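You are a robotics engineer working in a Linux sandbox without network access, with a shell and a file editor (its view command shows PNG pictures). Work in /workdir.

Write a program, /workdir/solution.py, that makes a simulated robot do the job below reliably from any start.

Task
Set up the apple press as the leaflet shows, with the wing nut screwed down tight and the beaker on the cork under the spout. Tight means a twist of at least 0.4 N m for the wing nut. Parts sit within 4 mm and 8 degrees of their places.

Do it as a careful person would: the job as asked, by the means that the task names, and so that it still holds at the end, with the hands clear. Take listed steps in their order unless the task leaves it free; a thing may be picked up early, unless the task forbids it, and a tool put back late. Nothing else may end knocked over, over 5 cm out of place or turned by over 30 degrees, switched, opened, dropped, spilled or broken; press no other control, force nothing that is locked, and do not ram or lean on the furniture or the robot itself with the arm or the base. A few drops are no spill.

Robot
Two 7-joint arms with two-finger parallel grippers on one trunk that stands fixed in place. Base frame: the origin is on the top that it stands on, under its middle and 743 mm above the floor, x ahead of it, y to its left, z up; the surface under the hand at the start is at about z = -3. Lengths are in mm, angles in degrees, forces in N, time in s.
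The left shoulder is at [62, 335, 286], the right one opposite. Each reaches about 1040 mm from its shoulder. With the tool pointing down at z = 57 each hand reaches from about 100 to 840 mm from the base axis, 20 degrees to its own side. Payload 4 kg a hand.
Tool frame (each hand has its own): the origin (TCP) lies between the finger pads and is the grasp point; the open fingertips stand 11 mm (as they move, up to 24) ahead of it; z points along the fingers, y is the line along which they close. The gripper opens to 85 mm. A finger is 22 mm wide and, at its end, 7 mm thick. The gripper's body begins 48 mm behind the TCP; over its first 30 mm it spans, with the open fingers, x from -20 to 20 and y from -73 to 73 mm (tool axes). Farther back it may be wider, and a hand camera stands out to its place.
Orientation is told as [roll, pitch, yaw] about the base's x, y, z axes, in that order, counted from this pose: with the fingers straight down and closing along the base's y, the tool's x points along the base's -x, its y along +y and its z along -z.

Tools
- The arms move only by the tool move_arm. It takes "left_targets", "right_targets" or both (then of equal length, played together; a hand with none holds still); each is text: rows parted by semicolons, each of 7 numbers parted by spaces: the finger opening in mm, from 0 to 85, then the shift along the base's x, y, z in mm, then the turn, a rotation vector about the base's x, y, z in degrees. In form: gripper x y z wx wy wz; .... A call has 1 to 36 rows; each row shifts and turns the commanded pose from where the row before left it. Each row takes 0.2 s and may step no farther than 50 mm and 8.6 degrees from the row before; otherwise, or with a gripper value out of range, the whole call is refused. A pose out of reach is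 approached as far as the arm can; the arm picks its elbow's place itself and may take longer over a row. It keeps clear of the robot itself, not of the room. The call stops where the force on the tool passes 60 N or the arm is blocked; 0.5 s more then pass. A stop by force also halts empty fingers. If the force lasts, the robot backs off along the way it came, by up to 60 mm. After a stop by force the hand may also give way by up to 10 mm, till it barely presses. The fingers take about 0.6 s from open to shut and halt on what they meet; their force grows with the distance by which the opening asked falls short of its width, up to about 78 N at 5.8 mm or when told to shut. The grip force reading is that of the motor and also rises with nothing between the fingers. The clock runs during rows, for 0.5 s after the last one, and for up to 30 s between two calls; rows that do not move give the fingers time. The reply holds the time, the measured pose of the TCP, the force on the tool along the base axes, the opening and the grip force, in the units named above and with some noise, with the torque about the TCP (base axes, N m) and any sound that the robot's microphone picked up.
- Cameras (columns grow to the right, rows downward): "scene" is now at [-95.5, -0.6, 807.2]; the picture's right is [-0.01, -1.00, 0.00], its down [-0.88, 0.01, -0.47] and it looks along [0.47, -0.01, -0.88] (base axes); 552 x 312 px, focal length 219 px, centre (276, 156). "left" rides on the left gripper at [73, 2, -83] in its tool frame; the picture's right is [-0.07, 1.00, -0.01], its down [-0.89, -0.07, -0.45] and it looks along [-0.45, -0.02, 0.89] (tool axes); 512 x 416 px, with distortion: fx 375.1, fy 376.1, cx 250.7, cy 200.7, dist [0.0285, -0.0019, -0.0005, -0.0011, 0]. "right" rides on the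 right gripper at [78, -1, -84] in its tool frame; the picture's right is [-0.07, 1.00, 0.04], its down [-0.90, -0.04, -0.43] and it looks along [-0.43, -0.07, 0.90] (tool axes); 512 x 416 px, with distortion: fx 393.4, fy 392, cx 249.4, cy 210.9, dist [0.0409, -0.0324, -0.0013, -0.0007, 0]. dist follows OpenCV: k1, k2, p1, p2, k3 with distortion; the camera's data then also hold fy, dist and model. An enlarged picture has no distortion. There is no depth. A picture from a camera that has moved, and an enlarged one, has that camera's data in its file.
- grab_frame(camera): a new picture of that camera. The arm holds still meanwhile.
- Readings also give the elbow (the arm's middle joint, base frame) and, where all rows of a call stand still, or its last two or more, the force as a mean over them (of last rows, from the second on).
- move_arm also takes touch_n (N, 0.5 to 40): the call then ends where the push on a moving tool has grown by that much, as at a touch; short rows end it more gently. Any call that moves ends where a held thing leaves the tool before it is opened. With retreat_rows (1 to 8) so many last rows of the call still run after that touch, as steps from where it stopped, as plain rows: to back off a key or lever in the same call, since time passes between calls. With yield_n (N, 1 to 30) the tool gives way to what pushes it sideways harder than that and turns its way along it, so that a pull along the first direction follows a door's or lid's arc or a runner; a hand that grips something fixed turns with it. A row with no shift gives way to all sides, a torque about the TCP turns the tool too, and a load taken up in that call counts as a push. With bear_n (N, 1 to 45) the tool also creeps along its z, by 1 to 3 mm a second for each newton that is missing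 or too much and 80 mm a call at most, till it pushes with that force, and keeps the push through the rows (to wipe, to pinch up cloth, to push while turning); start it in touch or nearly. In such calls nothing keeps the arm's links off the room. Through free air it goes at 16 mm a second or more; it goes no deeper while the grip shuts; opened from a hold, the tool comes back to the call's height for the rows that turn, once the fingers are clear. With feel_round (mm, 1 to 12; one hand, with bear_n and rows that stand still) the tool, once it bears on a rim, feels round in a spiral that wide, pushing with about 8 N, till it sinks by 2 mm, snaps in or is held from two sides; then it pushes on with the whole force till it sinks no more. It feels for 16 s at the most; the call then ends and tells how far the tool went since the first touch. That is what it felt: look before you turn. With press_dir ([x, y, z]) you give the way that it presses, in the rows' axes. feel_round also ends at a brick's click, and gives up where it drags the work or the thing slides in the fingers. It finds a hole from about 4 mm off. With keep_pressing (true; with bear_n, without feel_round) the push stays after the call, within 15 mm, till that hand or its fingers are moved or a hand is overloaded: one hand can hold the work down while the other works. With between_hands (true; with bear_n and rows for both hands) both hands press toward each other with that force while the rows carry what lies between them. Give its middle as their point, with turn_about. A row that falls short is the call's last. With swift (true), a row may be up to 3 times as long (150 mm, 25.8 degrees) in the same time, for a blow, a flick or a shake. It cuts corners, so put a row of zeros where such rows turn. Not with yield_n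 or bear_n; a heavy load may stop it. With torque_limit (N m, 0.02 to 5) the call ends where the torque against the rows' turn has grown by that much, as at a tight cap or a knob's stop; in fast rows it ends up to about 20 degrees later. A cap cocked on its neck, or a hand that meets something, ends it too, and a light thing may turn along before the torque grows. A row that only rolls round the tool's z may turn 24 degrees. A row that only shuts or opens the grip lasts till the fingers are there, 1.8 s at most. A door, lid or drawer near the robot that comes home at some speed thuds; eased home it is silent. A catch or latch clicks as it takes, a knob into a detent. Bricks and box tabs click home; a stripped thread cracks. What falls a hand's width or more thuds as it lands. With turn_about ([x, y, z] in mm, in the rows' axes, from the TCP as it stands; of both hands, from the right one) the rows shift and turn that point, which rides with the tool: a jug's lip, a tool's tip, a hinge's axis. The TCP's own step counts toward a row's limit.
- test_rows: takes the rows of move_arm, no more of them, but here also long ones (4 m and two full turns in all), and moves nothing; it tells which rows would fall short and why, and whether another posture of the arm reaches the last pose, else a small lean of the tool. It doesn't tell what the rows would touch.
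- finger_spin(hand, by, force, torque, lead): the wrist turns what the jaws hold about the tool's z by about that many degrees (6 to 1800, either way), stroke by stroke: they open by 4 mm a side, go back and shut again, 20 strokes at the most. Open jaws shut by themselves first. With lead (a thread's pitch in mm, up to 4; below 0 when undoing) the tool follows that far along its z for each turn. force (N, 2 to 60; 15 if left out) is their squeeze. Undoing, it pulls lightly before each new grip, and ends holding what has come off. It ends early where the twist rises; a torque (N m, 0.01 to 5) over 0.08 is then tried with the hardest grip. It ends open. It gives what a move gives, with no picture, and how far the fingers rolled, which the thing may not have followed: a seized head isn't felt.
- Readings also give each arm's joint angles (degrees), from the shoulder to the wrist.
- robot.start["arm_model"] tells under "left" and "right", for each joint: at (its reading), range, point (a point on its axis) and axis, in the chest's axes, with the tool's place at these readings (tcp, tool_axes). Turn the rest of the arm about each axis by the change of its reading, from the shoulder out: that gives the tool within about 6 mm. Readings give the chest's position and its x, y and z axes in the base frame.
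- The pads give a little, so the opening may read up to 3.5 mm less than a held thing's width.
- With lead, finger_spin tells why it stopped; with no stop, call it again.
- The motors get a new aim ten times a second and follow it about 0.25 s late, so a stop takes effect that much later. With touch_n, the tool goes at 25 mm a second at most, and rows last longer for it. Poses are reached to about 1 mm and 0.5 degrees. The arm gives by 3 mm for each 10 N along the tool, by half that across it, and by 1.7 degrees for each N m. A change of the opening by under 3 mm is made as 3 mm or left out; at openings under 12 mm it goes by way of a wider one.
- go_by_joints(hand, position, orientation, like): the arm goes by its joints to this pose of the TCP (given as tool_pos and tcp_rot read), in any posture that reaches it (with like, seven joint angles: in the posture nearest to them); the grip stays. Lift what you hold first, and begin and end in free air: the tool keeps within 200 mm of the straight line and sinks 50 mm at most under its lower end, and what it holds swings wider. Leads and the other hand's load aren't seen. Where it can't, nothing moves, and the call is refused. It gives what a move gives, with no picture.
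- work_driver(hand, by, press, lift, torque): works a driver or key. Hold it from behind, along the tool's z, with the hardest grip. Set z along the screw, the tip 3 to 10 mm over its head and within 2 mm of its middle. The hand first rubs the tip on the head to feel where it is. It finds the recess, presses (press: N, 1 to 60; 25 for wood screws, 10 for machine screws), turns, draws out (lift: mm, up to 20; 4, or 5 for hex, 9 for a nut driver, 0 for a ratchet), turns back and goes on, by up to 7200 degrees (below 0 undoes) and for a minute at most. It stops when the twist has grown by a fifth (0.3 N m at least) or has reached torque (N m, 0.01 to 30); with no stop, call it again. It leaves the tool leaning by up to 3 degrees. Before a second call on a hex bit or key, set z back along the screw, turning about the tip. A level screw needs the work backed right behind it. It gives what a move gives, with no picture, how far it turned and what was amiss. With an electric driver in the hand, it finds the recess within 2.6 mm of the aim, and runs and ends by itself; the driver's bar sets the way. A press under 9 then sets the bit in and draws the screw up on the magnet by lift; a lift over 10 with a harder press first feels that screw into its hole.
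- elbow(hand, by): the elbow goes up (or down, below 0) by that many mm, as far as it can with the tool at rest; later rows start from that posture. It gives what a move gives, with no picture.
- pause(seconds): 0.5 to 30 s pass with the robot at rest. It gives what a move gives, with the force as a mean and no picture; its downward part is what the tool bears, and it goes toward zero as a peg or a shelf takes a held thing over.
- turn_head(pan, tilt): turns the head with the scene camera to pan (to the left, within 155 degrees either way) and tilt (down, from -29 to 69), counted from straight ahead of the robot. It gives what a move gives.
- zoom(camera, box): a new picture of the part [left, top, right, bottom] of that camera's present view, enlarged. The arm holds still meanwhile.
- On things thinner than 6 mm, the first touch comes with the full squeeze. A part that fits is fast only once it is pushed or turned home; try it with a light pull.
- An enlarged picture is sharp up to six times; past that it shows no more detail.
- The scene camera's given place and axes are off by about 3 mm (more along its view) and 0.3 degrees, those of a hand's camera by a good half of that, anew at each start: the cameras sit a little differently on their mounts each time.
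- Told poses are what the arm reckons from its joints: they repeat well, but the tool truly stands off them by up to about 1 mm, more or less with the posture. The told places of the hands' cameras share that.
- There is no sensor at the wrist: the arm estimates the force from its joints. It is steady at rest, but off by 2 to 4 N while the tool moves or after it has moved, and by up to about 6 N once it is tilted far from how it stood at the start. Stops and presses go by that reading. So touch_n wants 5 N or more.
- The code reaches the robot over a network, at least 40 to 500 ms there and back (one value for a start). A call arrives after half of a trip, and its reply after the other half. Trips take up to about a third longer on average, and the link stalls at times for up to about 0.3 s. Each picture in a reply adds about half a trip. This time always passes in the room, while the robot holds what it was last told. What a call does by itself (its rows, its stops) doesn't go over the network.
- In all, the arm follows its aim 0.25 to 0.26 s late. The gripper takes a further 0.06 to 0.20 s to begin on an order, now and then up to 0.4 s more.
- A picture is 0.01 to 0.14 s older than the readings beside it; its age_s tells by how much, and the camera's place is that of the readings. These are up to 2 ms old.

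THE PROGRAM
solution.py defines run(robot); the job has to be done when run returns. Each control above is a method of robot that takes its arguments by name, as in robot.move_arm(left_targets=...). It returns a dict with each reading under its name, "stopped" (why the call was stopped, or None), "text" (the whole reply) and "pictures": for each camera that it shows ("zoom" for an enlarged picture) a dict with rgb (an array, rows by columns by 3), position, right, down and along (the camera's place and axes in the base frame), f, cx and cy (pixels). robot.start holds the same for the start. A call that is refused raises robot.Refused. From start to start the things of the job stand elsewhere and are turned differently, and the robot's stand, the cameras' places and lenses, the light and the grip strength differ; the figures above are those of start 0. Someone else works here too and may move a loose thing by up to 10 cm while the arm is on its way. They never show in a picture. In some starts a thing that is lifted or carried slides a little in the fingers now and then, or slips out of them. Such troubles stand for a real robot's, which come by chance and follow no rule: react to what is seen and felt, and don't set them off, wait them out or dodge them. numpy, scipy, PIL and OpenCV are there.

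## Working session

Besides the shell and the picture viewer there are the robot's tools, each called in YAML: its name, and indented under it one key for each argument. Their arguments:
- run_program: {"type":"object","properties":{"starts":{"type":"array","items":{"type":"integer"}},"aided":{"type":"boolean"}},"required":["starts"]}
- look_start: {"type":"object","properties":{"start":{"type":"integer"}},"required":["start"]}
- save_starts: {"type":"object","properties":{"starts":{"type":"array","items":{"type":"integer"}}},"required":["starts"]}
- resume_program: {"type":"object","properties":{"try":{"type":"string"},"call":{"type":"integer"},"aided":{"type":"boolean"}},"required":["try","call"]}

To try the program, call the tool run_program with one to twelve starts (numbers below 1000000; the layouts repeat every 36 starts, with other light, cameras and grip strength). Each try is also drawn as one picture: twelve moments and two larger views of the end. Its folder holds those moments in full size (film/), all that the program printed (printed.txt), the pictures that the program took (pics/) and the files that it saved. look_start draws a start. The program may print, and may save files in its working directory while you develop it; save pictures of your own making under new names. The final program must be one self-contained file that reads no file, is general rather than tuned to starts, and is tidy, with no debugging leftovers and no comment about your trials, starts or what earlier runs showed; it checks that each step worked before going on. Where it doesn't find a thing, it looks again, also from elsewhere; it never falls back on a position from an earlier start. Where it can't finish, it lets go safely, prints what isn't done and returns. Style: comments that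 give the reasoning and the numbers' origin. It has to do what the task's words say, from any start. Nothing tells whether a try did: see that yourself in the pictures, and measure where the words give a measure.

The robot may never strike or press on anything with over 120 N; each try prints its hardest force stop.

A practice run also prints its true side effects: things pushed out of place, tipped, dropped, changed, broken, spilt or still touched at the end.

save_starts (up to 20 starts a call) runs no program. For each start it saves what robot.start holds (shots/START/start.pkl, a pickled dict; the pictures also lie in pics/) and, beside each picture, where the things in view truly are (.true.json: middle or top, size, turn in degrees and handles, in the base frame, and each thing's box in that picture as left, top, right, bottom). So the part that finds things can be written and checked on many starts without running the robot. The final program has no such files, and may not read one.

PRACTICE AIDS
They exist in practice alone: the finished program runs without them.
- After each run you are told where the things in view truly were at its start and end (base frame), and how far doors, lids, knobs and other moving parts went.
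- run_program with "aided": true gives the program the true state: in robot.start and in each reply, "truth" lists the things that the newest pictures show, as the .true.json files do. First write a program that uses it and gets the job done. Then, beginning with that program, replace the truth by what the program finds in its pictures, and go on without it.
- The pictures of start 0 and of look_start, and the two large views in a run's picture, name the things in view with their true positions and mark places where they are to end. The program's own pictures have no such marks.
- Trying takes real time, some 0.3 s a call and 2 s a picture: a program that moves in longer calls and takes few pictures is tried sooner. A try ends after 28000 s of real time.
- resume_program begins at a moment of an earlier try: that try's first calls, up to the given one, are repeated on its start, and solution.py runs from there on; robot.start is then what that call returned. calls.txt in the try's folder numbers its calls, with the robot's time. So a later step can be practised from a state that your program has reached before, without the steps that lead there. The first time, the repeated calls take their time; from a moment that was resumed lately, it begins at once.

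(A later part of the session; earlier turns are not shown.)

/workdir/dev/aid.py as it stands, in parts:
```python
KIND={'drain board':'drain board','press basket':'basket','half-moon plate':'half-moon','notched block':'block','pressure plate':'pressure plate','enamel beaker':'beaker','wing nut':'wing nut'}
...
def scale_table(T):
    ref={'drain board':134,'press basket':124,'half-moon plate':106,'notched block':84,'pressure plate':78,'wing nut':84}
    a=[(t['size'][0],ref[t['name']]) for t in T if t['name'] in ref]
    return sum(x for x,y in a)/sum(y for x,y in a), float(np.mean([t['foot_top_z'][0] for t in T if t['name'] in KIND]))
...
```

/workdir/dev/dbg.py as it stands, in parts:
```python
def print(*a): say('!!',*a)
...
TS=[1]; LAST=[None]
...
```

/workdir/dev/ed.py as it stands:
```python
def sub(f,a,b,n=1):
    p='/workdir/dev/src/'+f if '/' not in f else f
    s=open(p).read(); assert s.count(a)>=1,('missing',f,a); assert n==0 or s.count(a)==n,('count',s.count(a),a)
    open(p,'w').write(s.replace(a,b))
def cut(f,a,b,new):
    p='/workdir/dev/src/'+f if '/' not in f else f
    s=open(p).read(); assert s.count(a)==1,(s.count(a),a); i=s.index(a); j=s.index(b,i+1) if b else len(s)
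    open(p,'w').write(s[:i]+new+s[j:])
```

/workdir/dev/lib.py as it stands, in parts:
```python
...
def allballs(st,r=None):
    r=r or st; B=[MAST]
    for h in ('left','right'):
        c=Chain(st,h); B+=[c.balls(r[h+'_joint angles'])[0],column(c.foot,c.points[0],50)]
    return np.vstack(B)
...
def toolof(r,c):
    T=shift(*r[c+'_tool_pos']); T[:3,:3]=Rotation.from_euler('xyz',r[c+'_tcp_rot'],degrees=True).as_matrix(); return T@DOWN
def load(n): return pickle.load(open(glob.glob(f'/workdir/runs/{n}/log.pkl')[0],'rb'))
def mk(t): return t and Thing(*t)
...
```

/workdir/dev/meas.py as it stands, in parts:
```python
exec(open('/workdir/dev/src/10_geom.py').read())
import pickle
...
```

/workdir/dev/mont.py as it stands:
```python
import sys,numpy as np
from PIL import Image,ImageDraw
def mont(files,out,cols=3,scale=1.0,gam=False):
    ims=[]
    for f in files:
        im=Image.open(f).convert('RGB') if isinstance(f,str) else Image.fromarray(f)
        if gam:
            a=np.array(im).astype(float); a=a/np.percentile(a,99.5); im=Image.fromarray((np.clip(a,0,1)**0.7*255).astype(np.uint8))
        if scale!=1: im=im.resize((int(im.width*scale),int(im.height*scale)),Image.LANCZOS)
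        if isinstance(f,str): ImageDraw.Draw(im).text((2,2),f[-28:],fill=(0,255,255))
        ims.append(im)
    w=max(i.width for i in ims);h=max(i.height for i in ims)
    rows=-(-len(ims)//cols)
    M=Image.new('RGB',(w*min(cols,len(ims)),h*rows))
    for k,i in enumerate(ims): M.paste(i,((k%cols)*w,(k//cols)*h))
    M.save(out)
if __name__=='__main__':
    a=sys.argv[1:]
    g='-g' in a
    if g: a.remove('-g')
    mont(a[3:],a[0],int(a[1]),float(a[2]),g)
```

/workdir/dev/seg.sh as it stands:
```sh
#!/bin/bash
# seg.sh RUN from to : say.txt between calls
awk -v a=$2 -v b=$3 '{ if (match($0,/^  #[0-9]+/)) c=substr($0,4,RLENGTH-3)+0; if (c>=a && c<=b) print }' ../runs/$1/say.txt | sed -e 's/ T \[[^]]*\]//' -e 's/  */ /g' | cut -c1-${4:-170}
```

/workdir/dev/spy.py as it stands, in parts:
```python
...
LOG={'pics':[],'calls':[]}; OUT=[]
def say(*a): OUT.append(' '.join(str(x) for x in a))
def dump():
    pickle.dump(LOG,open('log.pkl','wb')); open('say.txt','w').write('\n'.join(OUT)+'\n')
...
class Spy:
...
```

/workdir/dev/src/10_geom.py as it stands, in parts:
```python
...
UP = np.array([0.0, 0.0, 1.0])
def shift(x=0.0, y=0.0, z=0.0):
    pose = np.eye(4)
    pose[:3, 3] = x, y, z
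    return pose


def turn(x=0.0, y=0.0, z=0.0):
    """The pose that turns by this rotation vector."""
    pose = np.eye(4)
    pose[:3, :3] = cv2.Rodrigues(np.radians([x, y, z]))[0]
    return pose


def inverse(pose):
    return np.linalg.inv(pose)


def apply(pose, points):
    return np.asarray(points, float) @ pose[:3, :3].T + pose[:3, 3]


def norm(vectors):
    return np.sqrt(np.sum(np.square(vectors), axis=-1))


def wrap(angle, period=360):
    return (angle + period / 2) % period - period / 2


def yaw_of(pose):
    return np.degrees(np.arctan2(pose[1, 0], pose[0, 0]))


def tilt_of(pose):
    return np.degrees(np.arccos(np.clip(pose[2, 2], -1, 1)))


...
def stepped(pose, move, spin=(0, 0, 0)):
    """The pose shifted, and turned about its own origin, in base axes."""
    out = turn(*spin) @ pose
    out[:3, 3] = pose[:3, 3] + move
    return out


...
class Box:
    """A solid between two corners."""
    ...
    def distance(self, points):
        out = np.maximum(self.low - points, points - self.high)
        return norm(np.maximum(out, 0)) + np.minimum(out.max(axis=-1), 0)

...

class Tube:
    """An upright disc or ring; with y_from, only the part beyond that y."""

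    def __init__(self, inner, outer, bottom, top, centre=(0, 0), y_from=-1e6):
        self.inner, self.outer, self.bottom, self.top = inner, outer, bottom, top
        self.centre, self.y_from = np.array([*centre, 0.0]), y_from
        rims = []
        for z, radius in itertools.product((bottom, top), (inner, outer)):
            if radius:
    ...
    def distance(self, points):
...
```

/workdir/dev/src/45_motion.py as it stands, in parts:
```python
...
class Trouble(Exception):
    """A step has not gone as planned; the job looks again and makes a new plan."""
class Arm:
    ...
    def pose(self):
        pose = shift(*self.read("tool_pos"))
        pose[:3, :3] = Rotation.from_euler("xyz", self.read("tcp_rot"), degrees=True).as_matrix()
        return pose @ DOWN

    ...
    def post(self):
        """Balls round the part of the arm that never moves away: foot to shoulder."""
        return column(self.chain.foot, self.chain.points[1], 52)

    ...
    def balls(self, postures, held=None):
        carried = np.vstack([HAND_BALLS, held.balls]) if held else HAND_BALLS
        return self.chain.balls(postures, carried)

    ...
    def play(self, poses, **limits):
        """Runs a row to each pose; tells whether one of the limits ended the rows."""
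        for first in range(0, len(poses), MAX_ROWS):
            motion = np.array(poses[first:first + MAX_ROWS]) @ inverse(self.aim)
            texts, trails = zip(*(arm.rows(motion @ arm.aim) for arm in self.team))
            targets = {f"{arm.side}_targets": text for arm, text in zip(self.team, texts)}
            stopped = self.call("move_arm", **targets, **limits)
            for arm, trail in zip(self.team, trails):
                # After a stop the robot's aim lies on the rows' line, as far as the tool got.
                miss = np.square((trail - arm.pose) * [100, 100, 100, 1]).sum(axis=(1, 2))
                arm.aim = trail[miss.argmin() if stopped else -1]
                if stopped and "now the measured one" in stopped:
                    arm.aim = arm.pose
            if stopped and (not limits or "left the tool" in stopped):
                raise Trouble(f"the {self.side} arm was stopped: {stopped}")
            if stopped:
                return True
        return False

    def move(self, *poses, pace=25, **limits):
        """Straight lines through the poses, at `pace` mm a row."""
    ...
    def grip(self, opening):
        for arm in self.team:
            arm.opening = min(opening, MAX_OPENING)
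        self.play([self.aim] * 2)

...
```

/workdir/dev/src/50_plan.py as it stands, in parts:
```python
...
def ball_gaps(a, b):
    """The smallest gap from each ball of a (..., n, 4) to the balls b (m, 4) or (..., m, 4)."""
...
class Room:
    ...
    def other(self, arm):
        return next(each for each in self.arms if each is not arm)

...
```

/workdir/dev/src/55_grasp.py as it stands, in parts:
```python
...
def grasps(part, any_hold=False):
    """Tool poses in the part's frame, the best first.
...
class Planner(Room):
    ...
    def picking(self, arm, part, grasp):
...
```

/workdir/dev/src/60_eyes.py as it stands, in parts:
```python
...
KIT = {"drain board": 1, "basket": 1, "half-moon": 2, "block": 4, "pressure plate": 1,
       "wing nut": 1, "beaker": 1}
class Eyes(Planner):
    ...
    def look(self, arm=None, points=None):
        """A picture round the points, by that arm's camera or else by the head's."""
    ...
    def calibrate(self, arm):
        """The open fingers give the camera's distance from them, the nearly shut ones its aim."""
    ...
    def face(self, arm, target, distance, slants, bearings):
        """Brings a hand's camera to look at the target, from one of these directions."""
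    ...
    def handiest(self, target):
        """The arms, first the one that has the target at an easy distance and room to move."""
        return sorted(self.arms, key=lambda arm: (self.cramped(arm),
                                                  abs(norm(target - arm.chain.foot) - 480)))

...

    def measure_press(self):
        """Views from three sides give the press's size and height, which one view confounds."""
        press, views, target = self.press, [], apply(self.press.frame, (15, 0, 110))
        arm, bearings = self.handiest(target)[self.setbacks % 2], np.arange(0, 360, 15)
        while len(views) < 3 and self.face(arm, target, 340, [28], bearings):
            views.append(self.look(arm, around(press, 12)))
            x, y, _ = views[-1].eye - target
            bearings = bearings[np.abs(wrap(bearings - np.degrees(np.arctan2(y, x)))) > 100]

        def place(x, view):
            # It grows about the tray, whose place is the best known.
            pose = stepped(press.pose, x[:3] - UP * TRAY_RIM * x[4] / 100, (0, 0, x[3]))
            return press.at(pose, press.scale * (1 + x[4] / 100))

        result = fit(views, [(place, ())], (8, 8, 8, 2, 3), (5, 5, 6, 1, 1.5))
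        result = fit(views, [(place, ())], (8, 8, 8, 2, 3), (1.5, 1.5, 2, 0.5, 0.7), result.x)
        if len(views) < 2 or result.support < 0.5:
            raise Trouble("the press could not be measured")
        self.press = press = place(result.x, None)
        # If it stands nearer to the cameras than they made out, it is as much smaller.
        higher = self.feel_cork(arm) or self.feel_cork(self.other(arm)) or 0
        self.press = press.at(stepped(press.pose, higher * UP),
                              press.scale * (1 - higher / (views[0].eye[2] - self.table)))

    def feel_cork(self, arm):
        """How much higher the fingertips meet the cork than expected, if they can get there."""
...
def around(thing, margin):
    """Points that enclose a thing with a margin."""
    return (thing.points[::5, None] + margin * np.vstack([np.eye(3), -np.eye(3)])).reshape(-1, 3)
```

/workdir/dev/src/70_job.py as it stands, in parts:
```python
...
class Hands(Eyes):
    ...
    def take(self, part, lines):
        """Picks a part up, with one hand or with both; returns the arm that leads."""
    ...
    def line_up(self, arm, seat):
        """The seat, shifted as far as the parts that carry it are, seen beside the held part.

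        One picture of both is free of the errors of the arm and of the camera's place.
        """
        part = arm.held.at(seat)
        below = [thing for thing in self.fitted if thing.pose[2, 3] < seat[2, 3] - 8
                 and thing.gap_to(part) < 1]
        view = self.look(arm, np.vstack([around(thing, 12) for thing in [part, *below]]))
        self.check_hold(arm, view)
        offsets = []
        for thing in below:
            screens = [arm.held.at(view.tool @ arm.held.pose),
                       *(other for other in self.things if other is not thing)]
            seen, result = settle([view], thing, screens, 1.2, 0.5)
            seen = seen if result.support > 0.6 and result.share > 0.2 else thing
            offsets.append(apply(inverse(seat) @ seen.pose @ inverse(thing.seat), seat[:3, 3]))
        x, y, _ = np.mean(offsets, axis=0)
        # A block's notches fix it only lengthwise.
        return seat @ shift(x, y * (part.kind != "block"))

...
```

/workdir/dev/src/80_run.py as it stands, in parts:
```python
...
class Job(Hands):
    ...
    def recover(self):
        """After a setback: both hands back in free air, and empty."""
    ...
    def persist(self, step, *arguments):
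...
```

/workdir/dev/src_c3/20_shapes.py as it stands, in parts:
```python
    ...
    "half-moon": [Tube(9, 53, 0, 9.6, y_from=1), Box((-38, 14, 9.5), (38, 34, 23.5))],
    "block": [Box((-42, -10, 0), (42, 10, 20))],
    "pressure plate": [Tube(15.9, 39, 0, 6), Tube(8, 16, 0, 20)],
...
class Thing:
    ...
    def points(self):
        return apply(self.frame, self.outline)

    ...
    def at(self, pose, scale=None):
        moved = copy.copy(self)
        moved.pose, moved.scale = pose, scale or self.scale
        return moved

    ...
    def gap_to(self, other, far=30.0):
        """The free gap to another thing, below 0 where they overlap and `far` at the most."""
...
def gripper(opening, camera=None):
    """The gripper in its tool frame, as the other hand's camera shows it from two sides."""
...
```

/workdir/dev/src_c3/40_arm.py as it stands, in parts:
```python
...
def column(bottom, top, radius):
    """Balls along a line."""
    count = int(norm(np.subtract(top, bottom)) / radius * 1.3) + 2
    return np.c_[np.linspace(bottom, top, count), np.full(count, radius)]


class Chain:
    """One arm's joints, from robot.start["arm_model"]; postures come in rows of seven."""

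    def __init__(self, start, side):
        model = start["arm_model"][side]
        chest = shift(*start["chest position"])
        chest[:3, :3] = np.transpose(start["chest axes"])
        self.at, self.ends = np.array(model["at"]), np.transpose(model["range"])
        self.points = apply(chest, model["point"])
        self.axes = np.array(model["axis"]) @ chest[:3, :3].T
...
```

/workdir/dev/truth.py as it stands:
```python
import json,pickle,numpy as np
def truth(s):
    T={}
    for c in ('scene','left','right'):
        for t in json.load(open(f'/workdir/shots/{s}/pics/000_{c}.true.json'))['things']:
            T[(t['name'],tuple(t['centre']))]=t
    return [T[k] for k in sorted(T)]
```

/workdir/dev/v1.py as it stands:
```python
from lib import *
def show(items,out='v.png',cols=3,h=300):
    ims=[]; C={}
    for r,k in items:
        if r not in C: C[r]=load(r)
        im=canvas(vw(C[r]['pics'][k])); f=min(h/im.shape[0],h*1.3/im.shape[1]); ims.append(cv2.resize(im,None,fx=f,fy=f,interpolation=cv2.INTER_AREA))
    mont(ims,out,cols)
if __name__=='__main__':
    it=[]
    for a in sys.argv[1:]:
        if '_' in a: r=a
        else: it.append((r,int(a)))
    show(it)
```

```bash
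cd /workdir/dev; ./seg.sh 029_start119 5 36 | grep -v survey | cut -c1-60;  ./seg.sh 029_start119 30 175 | grep -v '^ pic' | grep -v '^ #' | cut -c1-140
```

```text
 #5 t7 mo r [364.2 -94.1 361.4] F [ 0. 0.1 -0.1] w 30.0 0.0 
 pic 2 right calibrate
 #7 t10 mo r [364.2 -94.1 361.3] F [-0.1 0. -0.1] w 85.2 0.1
 pic 3 right calibrate
 pic 4 scene get_bearings
 pic 5 scene get_bearings
 #15 t18 go r [421.6 -27.1 340.2] F [ 0.7 -0.2 -0.5] w 85.2 
 pic 10 right measure_press
 #17 t22 go r [ 442.3 -350.8 332.5] F [2. 0.4 1.9] w 85.2 0.
!! Trying again, as the press could not be measured.
 pic 11 scene get_bearings
 pic 12 scene get_bearings
!! Trying again, as the press could not be measured.
 pic 17 scene get_bearings
 pic 18 scene get_bearings
 #30 t38 go r [421.5 -26.6 340.3] F [ 0.2 -0.1 -0.2] w 85.2 
 pic 23 right measure_press
 #32 t52 go r [525.4 -67.6 340.9] F [1.8 0.8 0.6] w 85.2 0.1
 pic 24 right measure_press
 #34 t56 go r [ 381.1 -292.7 448.2] F [0.9 0. 0. ] w 85.2 0.
 #35 t61 go r [618. -9.4 142.8] F [ 1. -0.3 0.4] w 85.2 0.0 
 #36 t63 mo r [618.2 -9.2 143.1] F [ 0.9 -0.3 0.3] w 14.4 0.
>press [477.6 -10.4 -0.9] 0.3 1.035 true [1.037, -2.0] head [ 3.5 -3.5 0. ] leaflet [781. 248.3] missing ['drain board', 'block', 'wing nut'
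>search [] [('ha', 76, 143), ('ha', 140, -9), ('pr', 235, -61), ('ba', 414, -214), ('be', 729, -66), ('dr', 340, 268), ('bl', 586, 149), ('w
@ 57 ==== drain board
>take drain board [340.5 268.1 10.5] left g0.0 c1.5 w29.0 lean 38
>locate x [ 0.1 -3. -0.4 0. ] sup 0.79 sh 1.00 err [ 0.6 -0.9 0.1] yaw 0 tilt 0/0
>locate x [ 0.2 0.1 -0. -0. ] sup 0.78 sh 1.00 err [ 0.5 -0.6 -0.2] yaw 0 tilt 0/0
!! Trying again, as the left arm was stopped: stopped in row 6 (left hand): the held thing left the tool; the commanded pose is now the meas
@ 69 ==== drain board
>search [] [('ha', 76, 143), ('ha', 140, -9), ('pr', 235, -61), ('ba', 414, -214), ('be', 729, -66), ('bl', 586, 149), ('wi', 715, 58), ('bl
>take drain board [337.4 263.9 10.5] left g0.0 c1.3 w29.0 lean 38
>locate x [ 2.8 1.9 -0.3 0. ] sup 0.76 sh 1.00 err [ 1.2 -0.2 0.2] yaw 0 tilt 0/0
>locate x [-0.1 0.2 0. -0. ] sup 0.75 sh 1.00 err [ 1.1 -0.3 -0.1] yaw 0 tilt 0/0
>hold x [ 0. 0. -0.2 -0. 0.1 0. ] sup 0.81 sh 0.91 err [ 0.2 -0.4 0.3] yaw 0 tilt 0/0
>hold x [-0.1 0.1 -0.3 -0. -0.3 0. ] sup 0.84 sh 0.92 err [-0.2 0.8 0.4] yaw 0 tilt 0/0
>short 0.0
>inspect x [-0.3 0.4 0.4 -0.4 0. -0. ] sup 0.81 sh 0.68 err [0.3 1. 0.8] yaw 0 tilt 0/0 | seat err [0.6 0.6 0.3] yaw 0 tilt 0/0
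@ 94 ==== basket
>take basket [ 414.4 -214.6 35.3] left g0.0 c0.8 w12.9 lean 32
>locate x [-0.2 -1.9 -0.4 0. ] sup 0.61 sh 0.89 err [-0.8 -0.5 -0.1] yaw 0 tilt 0/0
>locate x [-0. -0.6 -0.2 0. ] sup 0.63 sh 0.89 err [-0.8 -0.6 -0.2] yaw 0 tilt 0/0
>take basket [ 414.2 -216.6 34.8] right g0.0 c0.0 w12.9 lean 32
>locate x [ 0.9 1.4 0.1 -0. ] sup 0.65 sh 0.91 err [ 0.1 0.8 -0.1] yaw 0 tilt 0/0
>locate x [-0.2 -0.2 0. -0. ] sup 0.66 sh 0.91 err [ 0.2 1. -0.2] yaw 0 tilt 0/0
>hold x [-1.6 0.2 -1. 0.9 -0.5 3.7] sup 0.75 sh 0.56 err [-0.2 -0.4 0. ] yaw 0 tilt 1/2
>hold x [-0. 0. -0.1 -0.1 0. -0.1] sup 0.75 sh 0.56 err [-0.1 -1. 1.1] yaw 0 tilt 1/2
>hold x [-0.2 0.6 -0.3 0.1 -0. -0.1] sup 0.71 sh 0.54 err [-0.2 -0.8 -0.9] yaw 0 tilt 1/3
>hold x [ 0.4 -0.7 0.4 -1.8 0.2 0.7] sup 0.73 sh 0.53 err [-0.1 0.2 0.4] yaw 0 tilt 1/1
>short 3.7
>inspect x [-0.7 0.6 -1.3 -0.3 -0.2 -0. ] sup 0.64 sh 0.84 err [ 0.8 -1.8 -0.8] yaw 0 tilt 0/0 | seat err [ 1.6 -2.4 0.5] yaw 0 tilt 0/0
@ 134 ==== half-moon
>take half-moon [140.7 -9.4 11.2] right g0.3 c1.6 w20.7 lean 12
>locate x [-1.5 -0.2 -0.3 -0.4] sup 0.89 sh 1.00 err [-0.7 -0.4 -0.1] yaw -0 tilt 0/0
>locate x [-0.1 0. -0.1 -0. ] sup 0.89 sh 1.00 err [-0.7 -0.6 -0.3] yaw -0 tilt 0/0
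>hold x [-1. 0.1 0.2 -0. -0.6 0.1] sup 0.85 sh 0.73 err [-1. -0.2 -0.5] yaw -0 tilt 0/0
>hold x [-0.1 0.1 1.1 -0. 2.1 0. ] sup 0.87 sh 0.73 err [ 1.5 0.7 -0.3] yaw 0 tilt 3/2
>hold x [ 0. -0. 0.2 0. 0.2 0.1] sup 0.84 sh 0.64 err [ 1.1 0.2 -0.5] yaw 0 tilt 1/0
>lineup [ 1. -1.9] x [-0.2 1.2 0.3 -0. ] sup 0.70 sh 0.73
>short -1.1
>inspect x [-0.3 1.5 -0.6 -0.4 -0.7 -0.1] sup 0.93 sh 0.76 err [ 1.4 0.2 -0.3] yaw 0 tilt 0/1 | seat err [ 1.7 -1.3 0.3] yaw 0 tilt 0/0
@ 156 ==== half-moon
!! Trying again, as the arms cannot pass each other.
@ 158 ==== half-moon
>take half-moon [ 76.5 143. 11.2] right g2.1 c5.3 w20.7 lean 8
>locate x [-1.1 0.8 -0.4 -0.4] sup 0.86 sh 1.00 err [-0.6 -0.4 -0.2] yaw -0 tilt 0/0
>locate x [-0. -0.1 -0.3 -0. ] sup 0.88 sh 1.00 err [-0.4 -0.4 -0.6] yaw -0 tilt 0/0
>hold x [-0. -0. 0.3 0.2 -0.3 0. ] sup 0.86 sh 0.87 err [-0.4 -0. -0.2] yaw 0 tilt 0/0
>hold x [-0.2 -0. 0.1 0.2 0.5 0.1] sup 0.83 sh 0.88 err [-0.4 0.4 0.2] yaw 0 tilt 1/1
>hold x [ 0.2 0.1 -0.2 0.1 0. -0. ] sup 0.88 sh 0.77 err [ 0.3 0.5 -0.4] yaw 0 tilt 0/0
Traceback (most recent call last):
 File "solution.py", line 2141, in run
 try: Job(robot).work(); say('>DONE')
 ~~~~~~~~~~~~~~~^^
 File "solution.py", line 2051, in work
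 self.persist(self.fit_part, kind, seats)
 ~~~~~~~~~~~~^^^^^^^^^^^^^^^^^^^^^^^^^^^^
 File "solution.py", line 2038, in persist
 return step(*arguments)
 File "solution.py", line 2122, in g
 r=f(J,*a,**k)
 File "solution.py", line 1953, in fit_part
 wanted = self.put(arm, seats, fitting=True)
 File "solution.py", line 1863, in put
 self.lower(arm, self.line_up(arm, seat), 2.5 if kind == "block" else 4, offsets)
 ~~~~~~~~~~~~^^^^^^^^^^^
 File "solution.py", line 2122, in g
 r=f(J,*a,**k)
 File "solution.py", line 1825, in line_up
 x, y, _ = np.mean(offsets, axis=0)
 ^^^^^^^
TypeError: cannot unpack non-iterable numpy.float64 object

cpu 44.682161683
```

```bash
cd /workdir/dev; export OMP_NUM_THREADS=1 OPENBLAS_NUM_THREADS=1; cat > tr.py <<'E'
# tr.py RUN pic... : truth of parts near the press in the press frame (unscaled mm)
from lib import *
L=load(sys.argv[1])
for k in map(int,sys.argv[2:]):
    p=L['pics'][k]; P=mk(p['press']); print('pic',k,p['tag'],'call',p['call'],'s %.3f'%P.scale,P.pose[:3,3])
    for t in p['truth']:
        if t['name'] in KIND:
            c=apply(inverse(P.pose),t['centre'])
            if norm(c[:2])<130: print('  ',KIND[t['name']],c[:2].round(1),'z',(np.array(t['foot_top_z'])-P.pose[2,3])/P.scale,'yaw %.0f'%wrap(t['yaw']-yaw_of(P.pose)),'tilt',t['tilt'])
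E
python3 tr.py 029_start118 70 73; python3 - <<'E'
from lib import *
L=load('029_start118')
for c in (215,217,220,223,226,229): print(c,L['calls'][c-1][2]['stopped'],L['calls'][c-1][2]['right_tool_pos'],L['calls'][c-1][1]['right_targets'][:120])
L=load('029_start119'); print(len(L['pics']),[ (t[0],t[1][2,3]) for t in L['pics'][-1]['fitted']])
E
python3 tr.py 029_start119 -1; python3 v1.py 029_start118 70 72 029_start119 -1
```

```text
pic 70 line_up call 216 s 0.996 [223.45 352.97  -6.95]
   drain board [-1.   0.6] z [ 81.29 103.38] yaw -155 tilt 0
   basket [-2.1 -1.3] z [ 89.32 159.62] yaw -97 tilt 0
   half-moon [-2.2 26.8] z [143.55 167.66] yaw -1 tilt 0
   half-moon [ -2.9 -26.3] z [143.55 167.66] yaw -180 tilt 0
   block [ -0.7 -23.5] z [206.82 228.91] yaw 0 tilt 1
   block [24.  -0.1] z [163.64 183.72] yaw 90 tilt 0
   block [-24.    1.2] z [163.64 183.72] yaw 90 tilt 0
pic 73 check_hold call 225 s 0.996 [223.45 352.97  -6.95]
   drain board [-1.   0.6] z [ 81.29 103.38] yaw -155 tilt 0
   basket [-2.1 -1.3] z [ 89.32 159.62] yaw -97 tilt 0
   half-moon [-2.2 26.8] z [143.55 167.66] yaw -1 tilt 0
   half-moon [ -2.9 -26.3] z [143.55 167.66] yaw -180 tilt 0
   block [ -1.7 -24.4] z [211.84 233.94] yaw 0 tilt 1
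   block [24.  -0.1] z [163.64 183.72] yaw 90 tilt 0
   block [-24.    1.2] z [163.64 183.72] yaw 90 tilt 0
215 None [201.9, 324.7, 230.1] 0.0 0.0 -0.0 -4.9 -0.0 0.0 0.0; 0.0 0.0 -0.0 -4.9 -0.0 0.0 0.0; 0.0 0.0 -0.0 -4.9 -0.0 0.0 0.0; 0.0 0.0 -0.0 -4.9 -0.0 0
217 None [201.9, 324.8, 230.4] 0.0 0.1 0.1 0.0 -0.1 0.0 0.0; 0.0 0.0 0.0 -2.6 -0.0 0.0 0.0; 0.0 0.0 0.0 -2.7 -0.0 0.0 0.0; 0.0 0.0 0.0 -2.6 -0.0 0.0 0.
220 None [201.9, 323.0, 230.0] 0.0 0.0 -1.6 0.0 0.5 0.1 0.0; 0.0 0.0 -0.0 -2.3 0.0 -0.0 0.0; 0.0 0.0 -0.0 -2.2 0.0 -0.0 0.0
223 None [201.2, 326.2, 230.4] 0.0 -0.2 2.9 0.0 0.0 -0.0 -0.0; 0.0 -0.0 0.0 -2.5 0.0 -0.0 -0.0; 0.0 -0.0 0.0 -2.5 0.0 -0.0 -0.0
226 None [201.6, 321.3, 229.7] 0.0 0.1 -2.2 0.0 0.0 -0.0 -0.1; 0.0 0.2 -2.2 0.0 0.0 -0.0 -0.0; 0.0 -0.0 -0.0 -2.5 0.0 -0.0 -0.0; 0.0 -0.0 -0.0 -2.5 0.0
229 None [201.5, 327.4, 230.0] 0.0 -0.2 2.0 0.0 -0.1 -0.0 -0.0; 0.0 -0.1 2.0 -0.0 -0.1 -0.0 -0.0; 0.0 -0.2 2.0 0.0 -0.1 -0.0 -0.0; 0.0 0.0 0.0 -2.6 -0.
69 [('drain board', np.float64(84.37737858659577)), ('basket', np.float64(90.9297476930576)), ('half-moon', np.float64(147.37138827323406))]
pic -1 line_up call 174 s 1.035 [477.59 -10.37  -0.92]
   drain board [-0.6  0.4] z [ 81.08 103.3 ] yaw 9 tilt 0
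   basket [-1.6  2.4] z [ 89.77 159.33] yaw -132 tilt 0
   half-moon [-0.4 27.4] z [167.06 191.22] yaw -0 tilt 0
   half-moon [ -1.7 -26.6] z [143.88 168.03] yaw 180 tilt 0
```

View /workdir/dev/v.png

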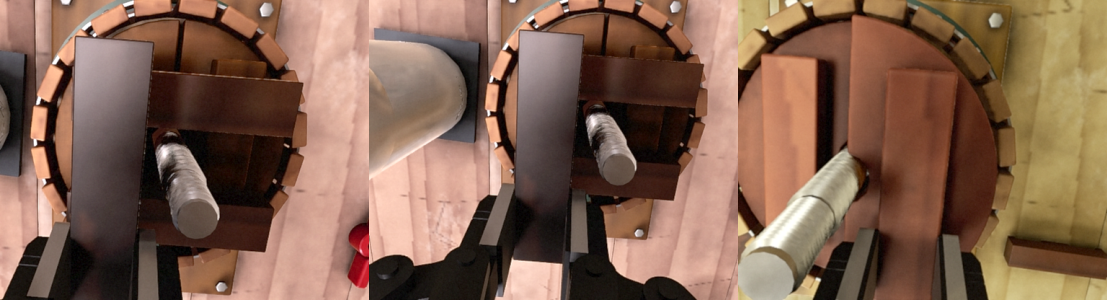

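```bash
cd /workdir/dev; export OMP_NUM_THREADS=1 OPENBLAS_NUM_THREADS=1; python3 - <<'E'
from lib import *
L=load('029_start118')
o=L['calls'][216][2]; print(o['text'][:700]); print([k for k in o])
st=L['start']
B={h:Chain(st,h).balls(o[h+'_joint angles'])[0] for h in ('left','right')}
print(o['left_joint angles'],o['right_joint angles'],o['right_tcp_rot'])
g=ball_gaps(B['right'],B['left']); print(g.round(0)); print(ball_gaps(B['left'],B['right']).round(0))
c=Chain(st,'left'); print(ball_gaps(B['right'],column(c.foot,c.points[1],52)).round(0), c.points[:2])
import collections,re
C=collections.Counter()
for d in glob.glob('../runs/02[6-9]_*'):
    try: L=pickle.load(open(d+'/log.pkl','rb'))
    except Exception: continue
    for i,(n,k,o) in enumerate(L['calls']):
        for l in o['text'].split('\n'):
            if not re.match(r'(time|left_|right_|chest|head pan|truth|  )',l): C[re.sub(r'[-\d.]+','#',l)[:200]]+=1
for k,v in C.most_common(40): print(v,k)
E
```

```text
time: 499.1
left_tool_pos: [246.4, 797.6, 267.3]
left_tcp_rot: [0.0, 0.1, 64.4]
left_ft_force: [0.1, 1.6, 0.0]
left_wrist_torque: [-0.1, -0.05, 0.07]
left_gripper_width: 25.7
left_grip_force: 0.2
left_joint angles: [72.9, -58.7, 84.0, 77.9, 60.0, 101.4, 140.1]
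left_elbow: [-34.0, 673.9, 510.0]
right_tool_pos: [201.9, 324.8, 230.4]
right_tcp_rot: [-0.1, 9.3, -86.6]
right_ft_force: [2.3, -0.4, 1.6]
right_wrist_torque: [0.2, 0.09, 0.31]
right_gripper_width: 20.1
right_grip_force: 71.6
right_joint angles: [74.7, 47.6, -4.4, 48.8, 0.7, 74.8, 15.8]
right_elbow: [146.8, -31.8, 570.0]
right joints allow a turn about the tool's z of: [210.0, -40.0]
chest position: [-0.0, -0.1, 285.8]
chest axes: [[1.
['stopped', 'text', 'time', 'left_tool_pos', 'left_tcp_rot', 'left_ft_force', 'left_wrist_torque', 'left_gripper_width', 'left_grip_force', 'left_joint angles', 'left_elbow', 'right_tool_pos', 'right_tcp_rot', 'right_ft_force', 'right_wrist_torque', 'right_gripper_width', 'right_grip_force', 'right_joint angles', 'right_elbow', "right joints allow a turn about the tool's z of", 'chest position', 'chest axes', 'head pan, tilt', 'truth']
[72.9, -58.7, 84.0, 77.9, 60.0, 101.4, 140.1] [74.7, 47.6, -4.4, 48.8, 0.7, 74.8, 15.8] [-0.1, 9.3, -86.6]
[556. 560. 545. 502. 475. 452. 428. 403. 376. 357. 373. 356. 316. 289. 268. 244. 217. 187. 189. 166. 136.  20.  70. -17.  59.  31.  48.  44.  85.  82. 117.]
[ 30.  26. -17.  18.  61.  96. 133. 173. 210. 251. 310. 319. 298. 308. 326. 344. 359. 370. 384. 415. 373. 348. 366. 325. 351. 340. 275. 294. 312. 353. 367.]
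[563. 570. 556. 512. 485. 462. 436. 411. 383. 363. 377. 361. 320. 294. 274. 253. 230. 204. 210. 191. 156.  35.  90.  11.  89.  57.  75.  70. 110. 102. 135.] [[ 60.  329.9 157.5]
 [ 58.5 335.1 285.8]]
2665 left joints allow a turn about the tool's z of: [#, #]
2129 # times; it has an f, cx and cy of its own
1702 right joints allow a turn about the tool's z of: [#, #]
194 stopped in row # (right hand): the force on the tool changed by as much as was asked; the commanded pose now lies on the row's line, as far along as the tool got
111 stopped in row # (left hand): the force on the tool changed by as much as was asked; the commanded pose now lies on the row's line, as far along as the tool got
28 stopped in row # (left hand): the torque grew by the amount asked; the commanded pose is now the measured one
7 stopped in row # (left hand): the held thing left the tool; the commanded pose is now the measured one
6 taken
5 heard: thud
3 stopped in row # (right hand): the held thing left the tool; the commanded pose is now the measured one
3 stopped (left hand): the held thing left the tool; the commanded pose is now the measured one
3 stopped in row # (right hand): the torque grew by the amount asked; the commanded pose is now the measured one
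2 right hand out of reach, approached as far as the arm can: row # (row #: the arm would meet the other arm; short by # mm and # degrees)
1 stopped (right hand): the held thing left the tool; the commanded pose is now the measured one
1 left hand out of reach, approached as far as the arm can: row # (row #: the arm can't take that pose from this posture; short by # mm and # degrees)
```

```bash
cd /workdir/dev; export OMP_NUM_THREADS=1 OPENBLAS_NUM_THREADS=1; python3 - <<'E'
from lib import *
import re
for d in glob.glob('../runs/0[12]*_*'):
    try: L=pickle.load(open(d+'/log.pkl','rb'))
    except Exception: continue
    if not isinstance(L,dict) or 'calls' not in L: continue
    for i,(n,k,o) in enumerate(L['calls']):
        for l in o['text'].split('\n'):
            if 'out of reach' in l:
                h=l.split()[0]; oh='left' if h=='right' else 'right'
                hand=gripper(round(o[h+'_gripper_width']),(76,0,-83)).at(toolof(o,h))
                c=Chain(L['start'],oh) if 'arm_model' in L['start'] else None
                print(d[8:],i+1,h,l[l.index('('):],o[h+'_joint angles'],c and hand.distance(np.vstack([c.points[1],c.balls(o[oh+'_joint angles'])[0,:5,:3]])).round(0))
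L=load('029_start118'); o=L['calls'][216][2]; print(o['text'][700:1200])
E
```

```text
029_start118 215 right (row 20: the arm would meet the other arm; short by 5.0 mm and 0.0 degrees) [74.7, 47.6, -4.4, 48.8, 0.7, 74.8, 15.8] [ 70.  88.  87.  40.  89. 121.]
029_start118 257 right (row 20: the arm would meet the other arm; short by 4.0 mm and 0.0 degrees) [81.0, 47.3, 11.8, 49.5, -12.2, 75.1, 22.4] [ 69.  87.  86.  39.  88. 120.]
028_start0 68 left (row 1: the arm can't take that pose from this posture; short by 0.0 mm and 3.0 degrees) [46.5, 33.8, -42.5, 111.2, 65.0, 60.7, 80.9] [278. 271. 293. 262. 256. 237.]
024_start6 37 right (row 3: joint 6 at its end (1 is at the shoulder); short by 9.0 mm and 0.0 degrees) [11.1, 45.2, -48.4, 51.6, -0.4, 117.4, -106.8] [465. 477. 453. 480. 453. 446.]
0, 0.0, 0.0], [0.0, 1.0, 0.0], [0.0, 0.0, 1.0]]
head pan, tilt: [33.0, 58.5]
```

```bash
cd /workdir/dev; rm -rf src_c4; cp -r src src_c4; cat > e1.py <<'E'
from ed import *
sub('10_geom.py','''class Tube:''','''class Notched(Box):
    """A bar that stands on feet (from x to x); the notches between count for its looks alone."""

    def __init__(self, low, high, depth, feet):
        super().__init__(low, high)
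        (left, front, _), (right, back, top) = low, high
        self.pieces = [Box((left, front, depth), high),
                       *(Box((a, front, 0), (b, back, top)) for a, b in feet)]
        profile = [corner for a, b in feet for corner in ((a, depth), (a, 0), (b, 0), (b, depth))]
        profile[0], profile[-1] = (left, top), (right, top)
        near, far = (np.insert(profile, 1, y, axis=1) for y in (front, back))
        ends = np.vstack([np.roll(near, 1, axis=0), np.roll(far, 1, axis=0), far])
        self.rims = np.vstack(list(map(line_samples, np.vstack([near, far, near]), ends)))

    def hides(self, points, eye):
        return np.any([piece.hides(points, eye) for piece in self.pieces], axis=0)


class Tube:''')
sub('20_shapes.py','''[Box((-42, -10, 0), (42, 10, 20))]''','''[Notched((-42, -10, 0), (42, 10, 20), 4, [(-42, -36), (-12, 12), (36, 42)])]''')
sub('45_motion.py','''        return column(self.chain.foot, self.chain.points[1], 52)''','''        shoulder = self.chain.points[1]
        return np.vstack([column(self.chain.foot, shoulder, 52), [*shoulder, 62]])''')
cut('45_motion.py','''            for arm, trail in zip(self.team, trails):''','''            if stopped and (not limits''','''            short = False
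            for arm, trail in zip(self.team, trails):
                # After a stop the robot's aim lies on the rows' line, as far as the tool got.
                miss = np.square((trail - arm.pose) * [100, 100, 100, 1]).sum(axis=(1, 2))
                arm.aim = trail[miss.argmin() if stopped else -1]
                # The loads of this job bend the arm by less than 6 mm.
                short |= norm((arm.aim - arm.pose)[:3, 3]) > 6 and not stopped
                if short or any(words in self.readings["text"]
                                for words in ("now the measured one", "out of reach")):
                    arm.aim = arm.pose
            if short:
                raise Trouble(f"the {self.side} arm cannot go that far")
''')
sub('70_job.py','''and thing.gap_to(part) < 1]''','''and thing.at(thing.seat).gap_to(part) < 1]''')
cut('60_eyes.py','''    def measure_press''','''        def place(x, view)''','''    def views_round(self, target, points, distance, slants):
        """Pictures of the points by the hands, from three sides if there is room."""
        views, bearings = [], np.arange(0, 360, 15)
        for arm in self.handiest(target):
            while len(views) < 3 and self.face(arm, target, distance, slants, bearings):
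                views.append(self.look(arm, points))
                x, y, _ = views[-1].eye - target
                bearings = bearings[np.abs(wrap(bearings - np.degrees(np.arctan2(y, x)))) > 85]
        return views

    def measure_press(self):
        """Views from three sides give the press's size and height, which one view confounds."""
        press, target = self.press, apply(self.press.frame, (15, 0, 110))
        views = self.views_round(target, around(press, 12), 340, [28])

''')
sub('60_eyes.py','''        higher = self.feel_cork(arm) or self.feel_cork(self.other(arm)) or 0
''','''        first, second = self.handiest(target)
        higher = self.feel_cork(first) or self.feel_cork(second) or 0
''')
E
python3 e1.py; cat > x6.py <<'E'
def run(robot):
    robot=Spy(robot); TS[:]=[round(x,3) for x in scale_table(robot.truth)]
    J=Job(robot); LOG['cases']=[]; R=np.random.default_rng(int(abs(robot.start['left_tool_pos'][0])*10))
    try:
        for arm in J.arms: J.calibrate(arm)
        J.persist(J.get_bearings); J.persist(J.search,KIT,5)
        for part in [p for p in J.loose if p.kind not in('basket','drain board')]:
            try:
                if part.kind=='block' and R.random()<.4: continue
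                G=[g for g in grasps(part,True) if abs(180-tilt_of(g.pose)-40)<3 and g.cost<3 and (g.pose@shift(1))[2,3]<g.pose[2,3]] or grasps(part)[:3]
                Ls=[l for l in (J.picking(a,part,g) for a in J.arms for g in G[:2]) if l]
                if not Ls: say('no pick',part.kind); continue
                arm=J.take(part,[min(Ls,key=lambda l:l.cost)]); start=arm.aim
                c=part.at(start@arm.held.pose).centre
                out=np.sign((start@turn(y=-10))[2,2]*-1+start[2,2])   # toward upright first
                ang=R.uniform(75,112); roll=R.uniform(-35,35)
                end=start@turn(y=-ang*out)@turn(x=roll)
                try: arm.move(end)
                except Trouble as e: say('T',e)
                c=part.at(arm.pose@arm.held.pose).centre
                arm.held=None; arm.grip(85); arm.move(stepped(start,40*UP))
                old=[p for p in J.loose if p.kind==part.kind]; T=[]
                for who in (arm,None):
                    J.look(who); T+=[t for t in robot.truth if KIND.get(t['name'])==part.kind and all(norm(p.centre-t['centre'])>12 for p in old)]
                if not T: say('not seen',part.kind); continue
                t=min(T,key=lambda t:norm((t['centre']-c)[:2])); say('>fell',part.kind,c,t['centre'],t['tilt'])
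                target=np.r_[t['centre'][:2]+R.normal(0,6,2),J.table+15]; n=len(LOG['pics'])
                J.views_round(target,target+Box((-70,-70,-15),(70,70,45)).corners,270,(25,40))
                LOG['cases'].append((part.kind,target,list(range(n,len(LOG['pics'])))))
                J.loose.append(part.at(shift(*t['centre'][:2],J.table)@turn(z=t['yaw'])))
            except Trouble as e:
                say('T',e)
                with contextlib.suppress(Trouble): J.recover()
    except Exception: say(traceback.format_exc())
    dump()
E
./build.sh aid.py spy.py dbg.py x6.py
```

```text
(no output)
```

run_program:
  starts: [0,1,2,3,4,6]
  aided: true

```text
start 0: the program ran to its end; ended at 327 s after 154 calls; force stops 0; side effects: none; picture: runs/030_start0/film.png
truly, at the start (base frame, mm): drain board middle [597.0, 175.0, 8.0], turned 111.0 degrees; press basket middle [120.0, 182.0, 31.0], turned -167.0 degrees; half-moon plate middle [199.0, 383.0, 9.0], turned 119.0 degrees; half-moon plate middle [509.0, -394.0, 9.0], turned -71.0 degrees; notched block middle [523.0, -70.0, 7.0], turned 60.0 degrees; notched block middle [411.0, -494.0, 7.0], turned 149.0 degrees; notched block middle [380.0, -287.0, 7.0], turned -16.0 degrees; notched block middle [393.0, 276.0, 7.0], turned 60.0 degrees; pressure plate middle [354.0, 140.0, 7.0], turned -100.0 degrees; enamel beaker middle [458.0, 58.0, 22.0], turned 61.0 degrees; wing nut middle [300.0, -200.0, 9.0], turned 180.0 degrees
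truly, at the end (base frame, mm): drain board middle [597.0, 175.0, 8.0], turned 111.0 degrees; press basket middle [119.0, 182.0, 31.0], turned -167.0 degrees; half-moon plate middle [207.0, 262.0, 9.0], turned -133.0 degrees; half-moon plate middle [536.0, -382.0, 9.0], turned 152.0 degrees; notched block middle [630.0, -58.0, 7.0], turned -23.0 degrees; notched block middle [411.0, -494.0, 7.0], turned 149.0 degrees; notched block middle [380.0, -287.0, 7.0], turned -16.0 degrees; notched block middle [393.0, 276.0, 7.0], turned 60.0 degrees; pressure plate middle [416.0, 146.0, 7.0], turned -100.0 degrees; enamel beaker middle [524.0, 26.0, 22.0], turned 68.0 degrees; wing nut middle [444.0, -226.0, 9.0], turned 151.0 degrees; press leaflet middle [676.0, -353.0, 130.0], turned -88.0 degrees

start 1: the program ran to its end; ended at 362 s after 183 calls; force stops 0; side effects: none; picture: runs/030_start1/film.png
truly, at the start (base frame, mm): drain board middle [424.0, 137.0, 7.0], turned -28.0 degrees; press basket middle [187.0, 214.0, 29.0], turned 167.0 degrees; half-moon plate middle [327.0, 438.0, 8.0], turned 87.0 degrees; half-moon plate middle [450.0, 297.0, 8.0], turned 20.0 degrees; notched block middle [367.0, -301.0, 6.0], turned -19.0 degrees; notched block middle [116.0, -87.0, 6.0], turned -137.0 degrees; notched block middle [305.0, -364.0, 6.0], turned -122.0 degrees; notched block middle [-24.0, -255.0, 6.0], turned 2.0 degrees; pressure plate middle [541.0, 400.0, 6.0], turned 45.0 degrees; enamel beaker middle [205.0, -417.0, 21.0], turned -27.0 degrees; wing nut middle [186.0, -289.0, 8.0], turned -54.0 degrees; press leaflet middle [568.0, -331.0, 136.0], turned -96.0 degrees
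truly, at the end (base frame, mm):

start 2: the program ran to its end; ended at 312 s after 154 calls; force stops 0; side effects: none; picture: runs/030_start2/film.png
truly, at the start (base frame, mm): drain board middle [469.0, 253.0, 5.0], turned 176.0 degrees; press basket middle [162.0, 129.0, 28.0], turned 18.0 degrees; half-moon plate middle [235.0, 275.0, 6.0], turned 100.0 degrees; half-moon plate middle [325.0, 392.0, 6.0], turned -67.0 degrees; notched block middle [216.0, -410.0, 4.0], turned -40.0 degrees; notched block middle [287.0, -183.0, 4.0], turned -109.0 degrees; notched block middle [207.0, -111.0, 4.0], turned 98.0 degrees; notched block middle [101.0, -220.0, 4.0], turned -23.0 degrees; pressure plate middle [432.0, 413.0, 4.0], turned -104.0 degrees; enamel beaker middle [497.0, 64.0, 19.0], turned 101.0 degrees; wing nut middle [425.0, -274.0, 6.0], turned 153.0 degrees
truly, at the end (base frame, mm): drain board middle [469.0, 252.0, 5.0], turned 176.0 degrees; press basket middle [162.0, 129.0, 28.0], turned 18.0 degrees; half-moon plate middle [235.0, 275.0, 6.0], turned 100.0 degrees; half-moon plate middle [442.0, 344.0, 6.0], turned -17.0 degrees; notched block middle [297.0, -441.0, 4.0], turned -2.0 degrees; notched block middle [278.0, -181.0, 4.0], turned -151.0 degrees; notched block middle [207.0, -111.0, 4.0], turned 98.0 degrees; notched block middle [238.0, -232.0, 4.0], turned -55.0 degrees; pressure plate middle [408.0, 495.0, 4.0], turned -100.0 degrees; enamel beaker middle [514.0, 88.0, 21.0], turned 168.0 degrees; wing nut middle [305.0, -215.0, 6.0], turned 163.0 degrees; press leaflet middle [633.0, -279.0, 136.0], turned -77.0 degrees

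start 3: the program ran to its end; ended at 325 s after 160 calls; force stops 0; side effects: none; picture: runs/030_start3/film.png
truly, at the start (base frame, mm): drain board middle [548.0, 290.0, 4.0], turned 69.0 degrees; press basket middle [134.0, 36.0, 27.0], turned 18.0 degrees; half-moon plate middle [209.0, 400.0, 5.0], turned 108.0 degrees; half-moon plate middle [509.0, -110.0, 5.0], turned 70.0 degrees; notched block middle [431.0, 450.0, 3.0], turned -141.0 degrees; notched block middle [474.0, -330.0, 3.0], turned 93.0 degrees; notched block middle [217.0, -101.0, 3.0], turned -21.0 degrees; notched block middle [363.0, -140.0, 3.0], turned 168.0 degrees; pressure plate middle [318.0, 342.0, 3.0], turned -56.0 degrees; enamel beaker middle [494.0, 78.0, 18.0], turned -8.0 degrees; wing nut middle [136.0, -296.0, 5.0], turned 99.0 degrees; press leaflet middle [691.0, -30.0, 122.0], turned -83.0 degrees
truly, at the end (base frame, mm):

start 4: the program ran to its end; ended at 391 s after 194 calls; force stops 0; side effects: none; picture: runs/030_start4/film.png
truly, at the start (base frame, mm): drain board middle [566.0, 289.0, 7.0], turned -169.0 degrees; press basket middle [350.0, 218.0, 29.0], turned 69.0 degrees; half-moon plate middle [379.0, -300.0, 8.0], turned -87.0 degrees; notched block middle [218.0, -128.0, 6.0], turned 5.0 degrees; notched block middle [374.0, -114.0, 6.0], turned 156.0 degrees; notched block middle [290.0, -190.0, 6.0], turned -99.0 degrees; notched block middle [390.0, -178.0, 6.0], turned -41.0 degrees; pressure plate middle [298.0, 462.0, 6.0], turned -161.0 degrees; enamel beaker middle [456.0, -1.0, 21.0], turned 54.0 degrees; wing nut middle [501.0, 478.0, 8.0], turned -74.0 degrees; press leaflet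 middle [627.0, -336.0, 120.0], turned -97.0 degrees
truly, at the end (base frame, mm):

start 6: the program ran to its end; ended at 300 s after 163 calls; force stops 0; side effects: none; picture: runs/030_start6/film.png
truly, at the start (base frame, mm): drain board middle [494.0, -6.0, 1.0], turned 87.0 degrees; press basket middle [162.0, 134.0, 25.0], turned 49.0 degrees; half-moon plate middle [473.0, 365.0, 2.0], turned 127.0 degrees; half-moon plate middle [218.0, 274.0, 2.0], turned 147.0 degrees; notched block middle [480.0, 227.0, 0.0], turned 26.0 degrees; notched block middle [296.0, -402.0, 0.0], turned 111.0 degrees; notched block middle [490.0, -205.0, 0.0], turned -68.0 degrees; notched block middle [290.0, -299.0, 0.0], turned 103.0 degrees; pressure plate middle [391.0, -284.0, 0.0], turned 44.0 degrees; enamel beaker middle [179.0, -175.0, 16.0], turned -101.0 degrees; wing nut middle [476.0, -399.0, 2.0], turned 114.0 degrees
truly, at the end (base frame, mm): drain board middle [494.0, -6.0, 1.0], turned 87.0 degrees; press basket middle [162.0, 134.0, 25.0], turned 49.0 degrees; half-moon plate middle [521.0, 362.0, 2.0], turned 156.0 degrees; half-moon plate middle [267.0, 199.0, 2.0], turned 109.0 degrees; notched block middle [480.0, 227.0, 0.0], turned 26.0 degrees; notched block middle [296.0, -402.0, 0.0], turned 111.0 degrees; notched block middle [431.0, -279.0, 0.0], turned -175.0 degrees; notched block middle [288.0, -299.0, 0.0], turned 101.0 degrees; pressure plate middle [565.0, -338.0, 0.0], turned 29.0 degrees; enamel beaker middle [224.0, -257.0, 17.0], turned -93.0 degrees; wing nut middle [447.0, -344.0, 3.0], turned -82.0 degrees
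```

```bash
cd /workdir/dev; export OMP_NUM_THREADS=1 OPENBLAS_NUM_THREADS=1; for s in 0 1 2 3 4 6; do echo -n "$s: "; grep -E '^(>fell|T |no|Trace|!!)' ../runs/030_start$s/say.txt | sed -e 's/\[[^]]*\]//g' -e 's/>fell //' | cut -c1-70 | tr '\n' ';' | tr -s ' '; echo; done; python3 - <<'E'
from v1 import *
it=[]
for s in (0,1,2,3,4,6):
    L=load('030_start%d'%s)
    for kind,t,P in L['cases']:
        if kind in('wing nut','half-moon','pressure plate') and P: it.append(('030_start%d'%s,P[0]))
show(it[:24],cols=6,h=160)
E
```

```text
0: half-moon 180;block 90;half-moon 180;pressure plate 0;beaker 0;wing nut 0;
1: block 0;not seen block;not seen half-moon;not seen half-moon;not seen pressure plate;not seen block;not seen block;not seen wing nut;
2: no pick block;block 90;half-moon 180;block 0;wing nut 0;pressure plate 0;no pick half-moon;beaker 91;
3: block 0;block 90;block 90;not seen wing nut;not seen pressure plate;not seen beaker;T the right arm was stopped: stopped in row 8 (right hand): the held t;not seen half-moon;
4: half-moon 180;block 90;block 180;pressure plate 0;block 166;not seen beaker;not seen wing nut;not seen half-moon;
6: half-moon 180;T the left arm was stopped: stopped in row 10 (left hand): the held th;pressure plate 0;block 90;T the right arm was stopped: stopped in row 6 (right hand): the held t;wing nut 90;beaker 92;
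```

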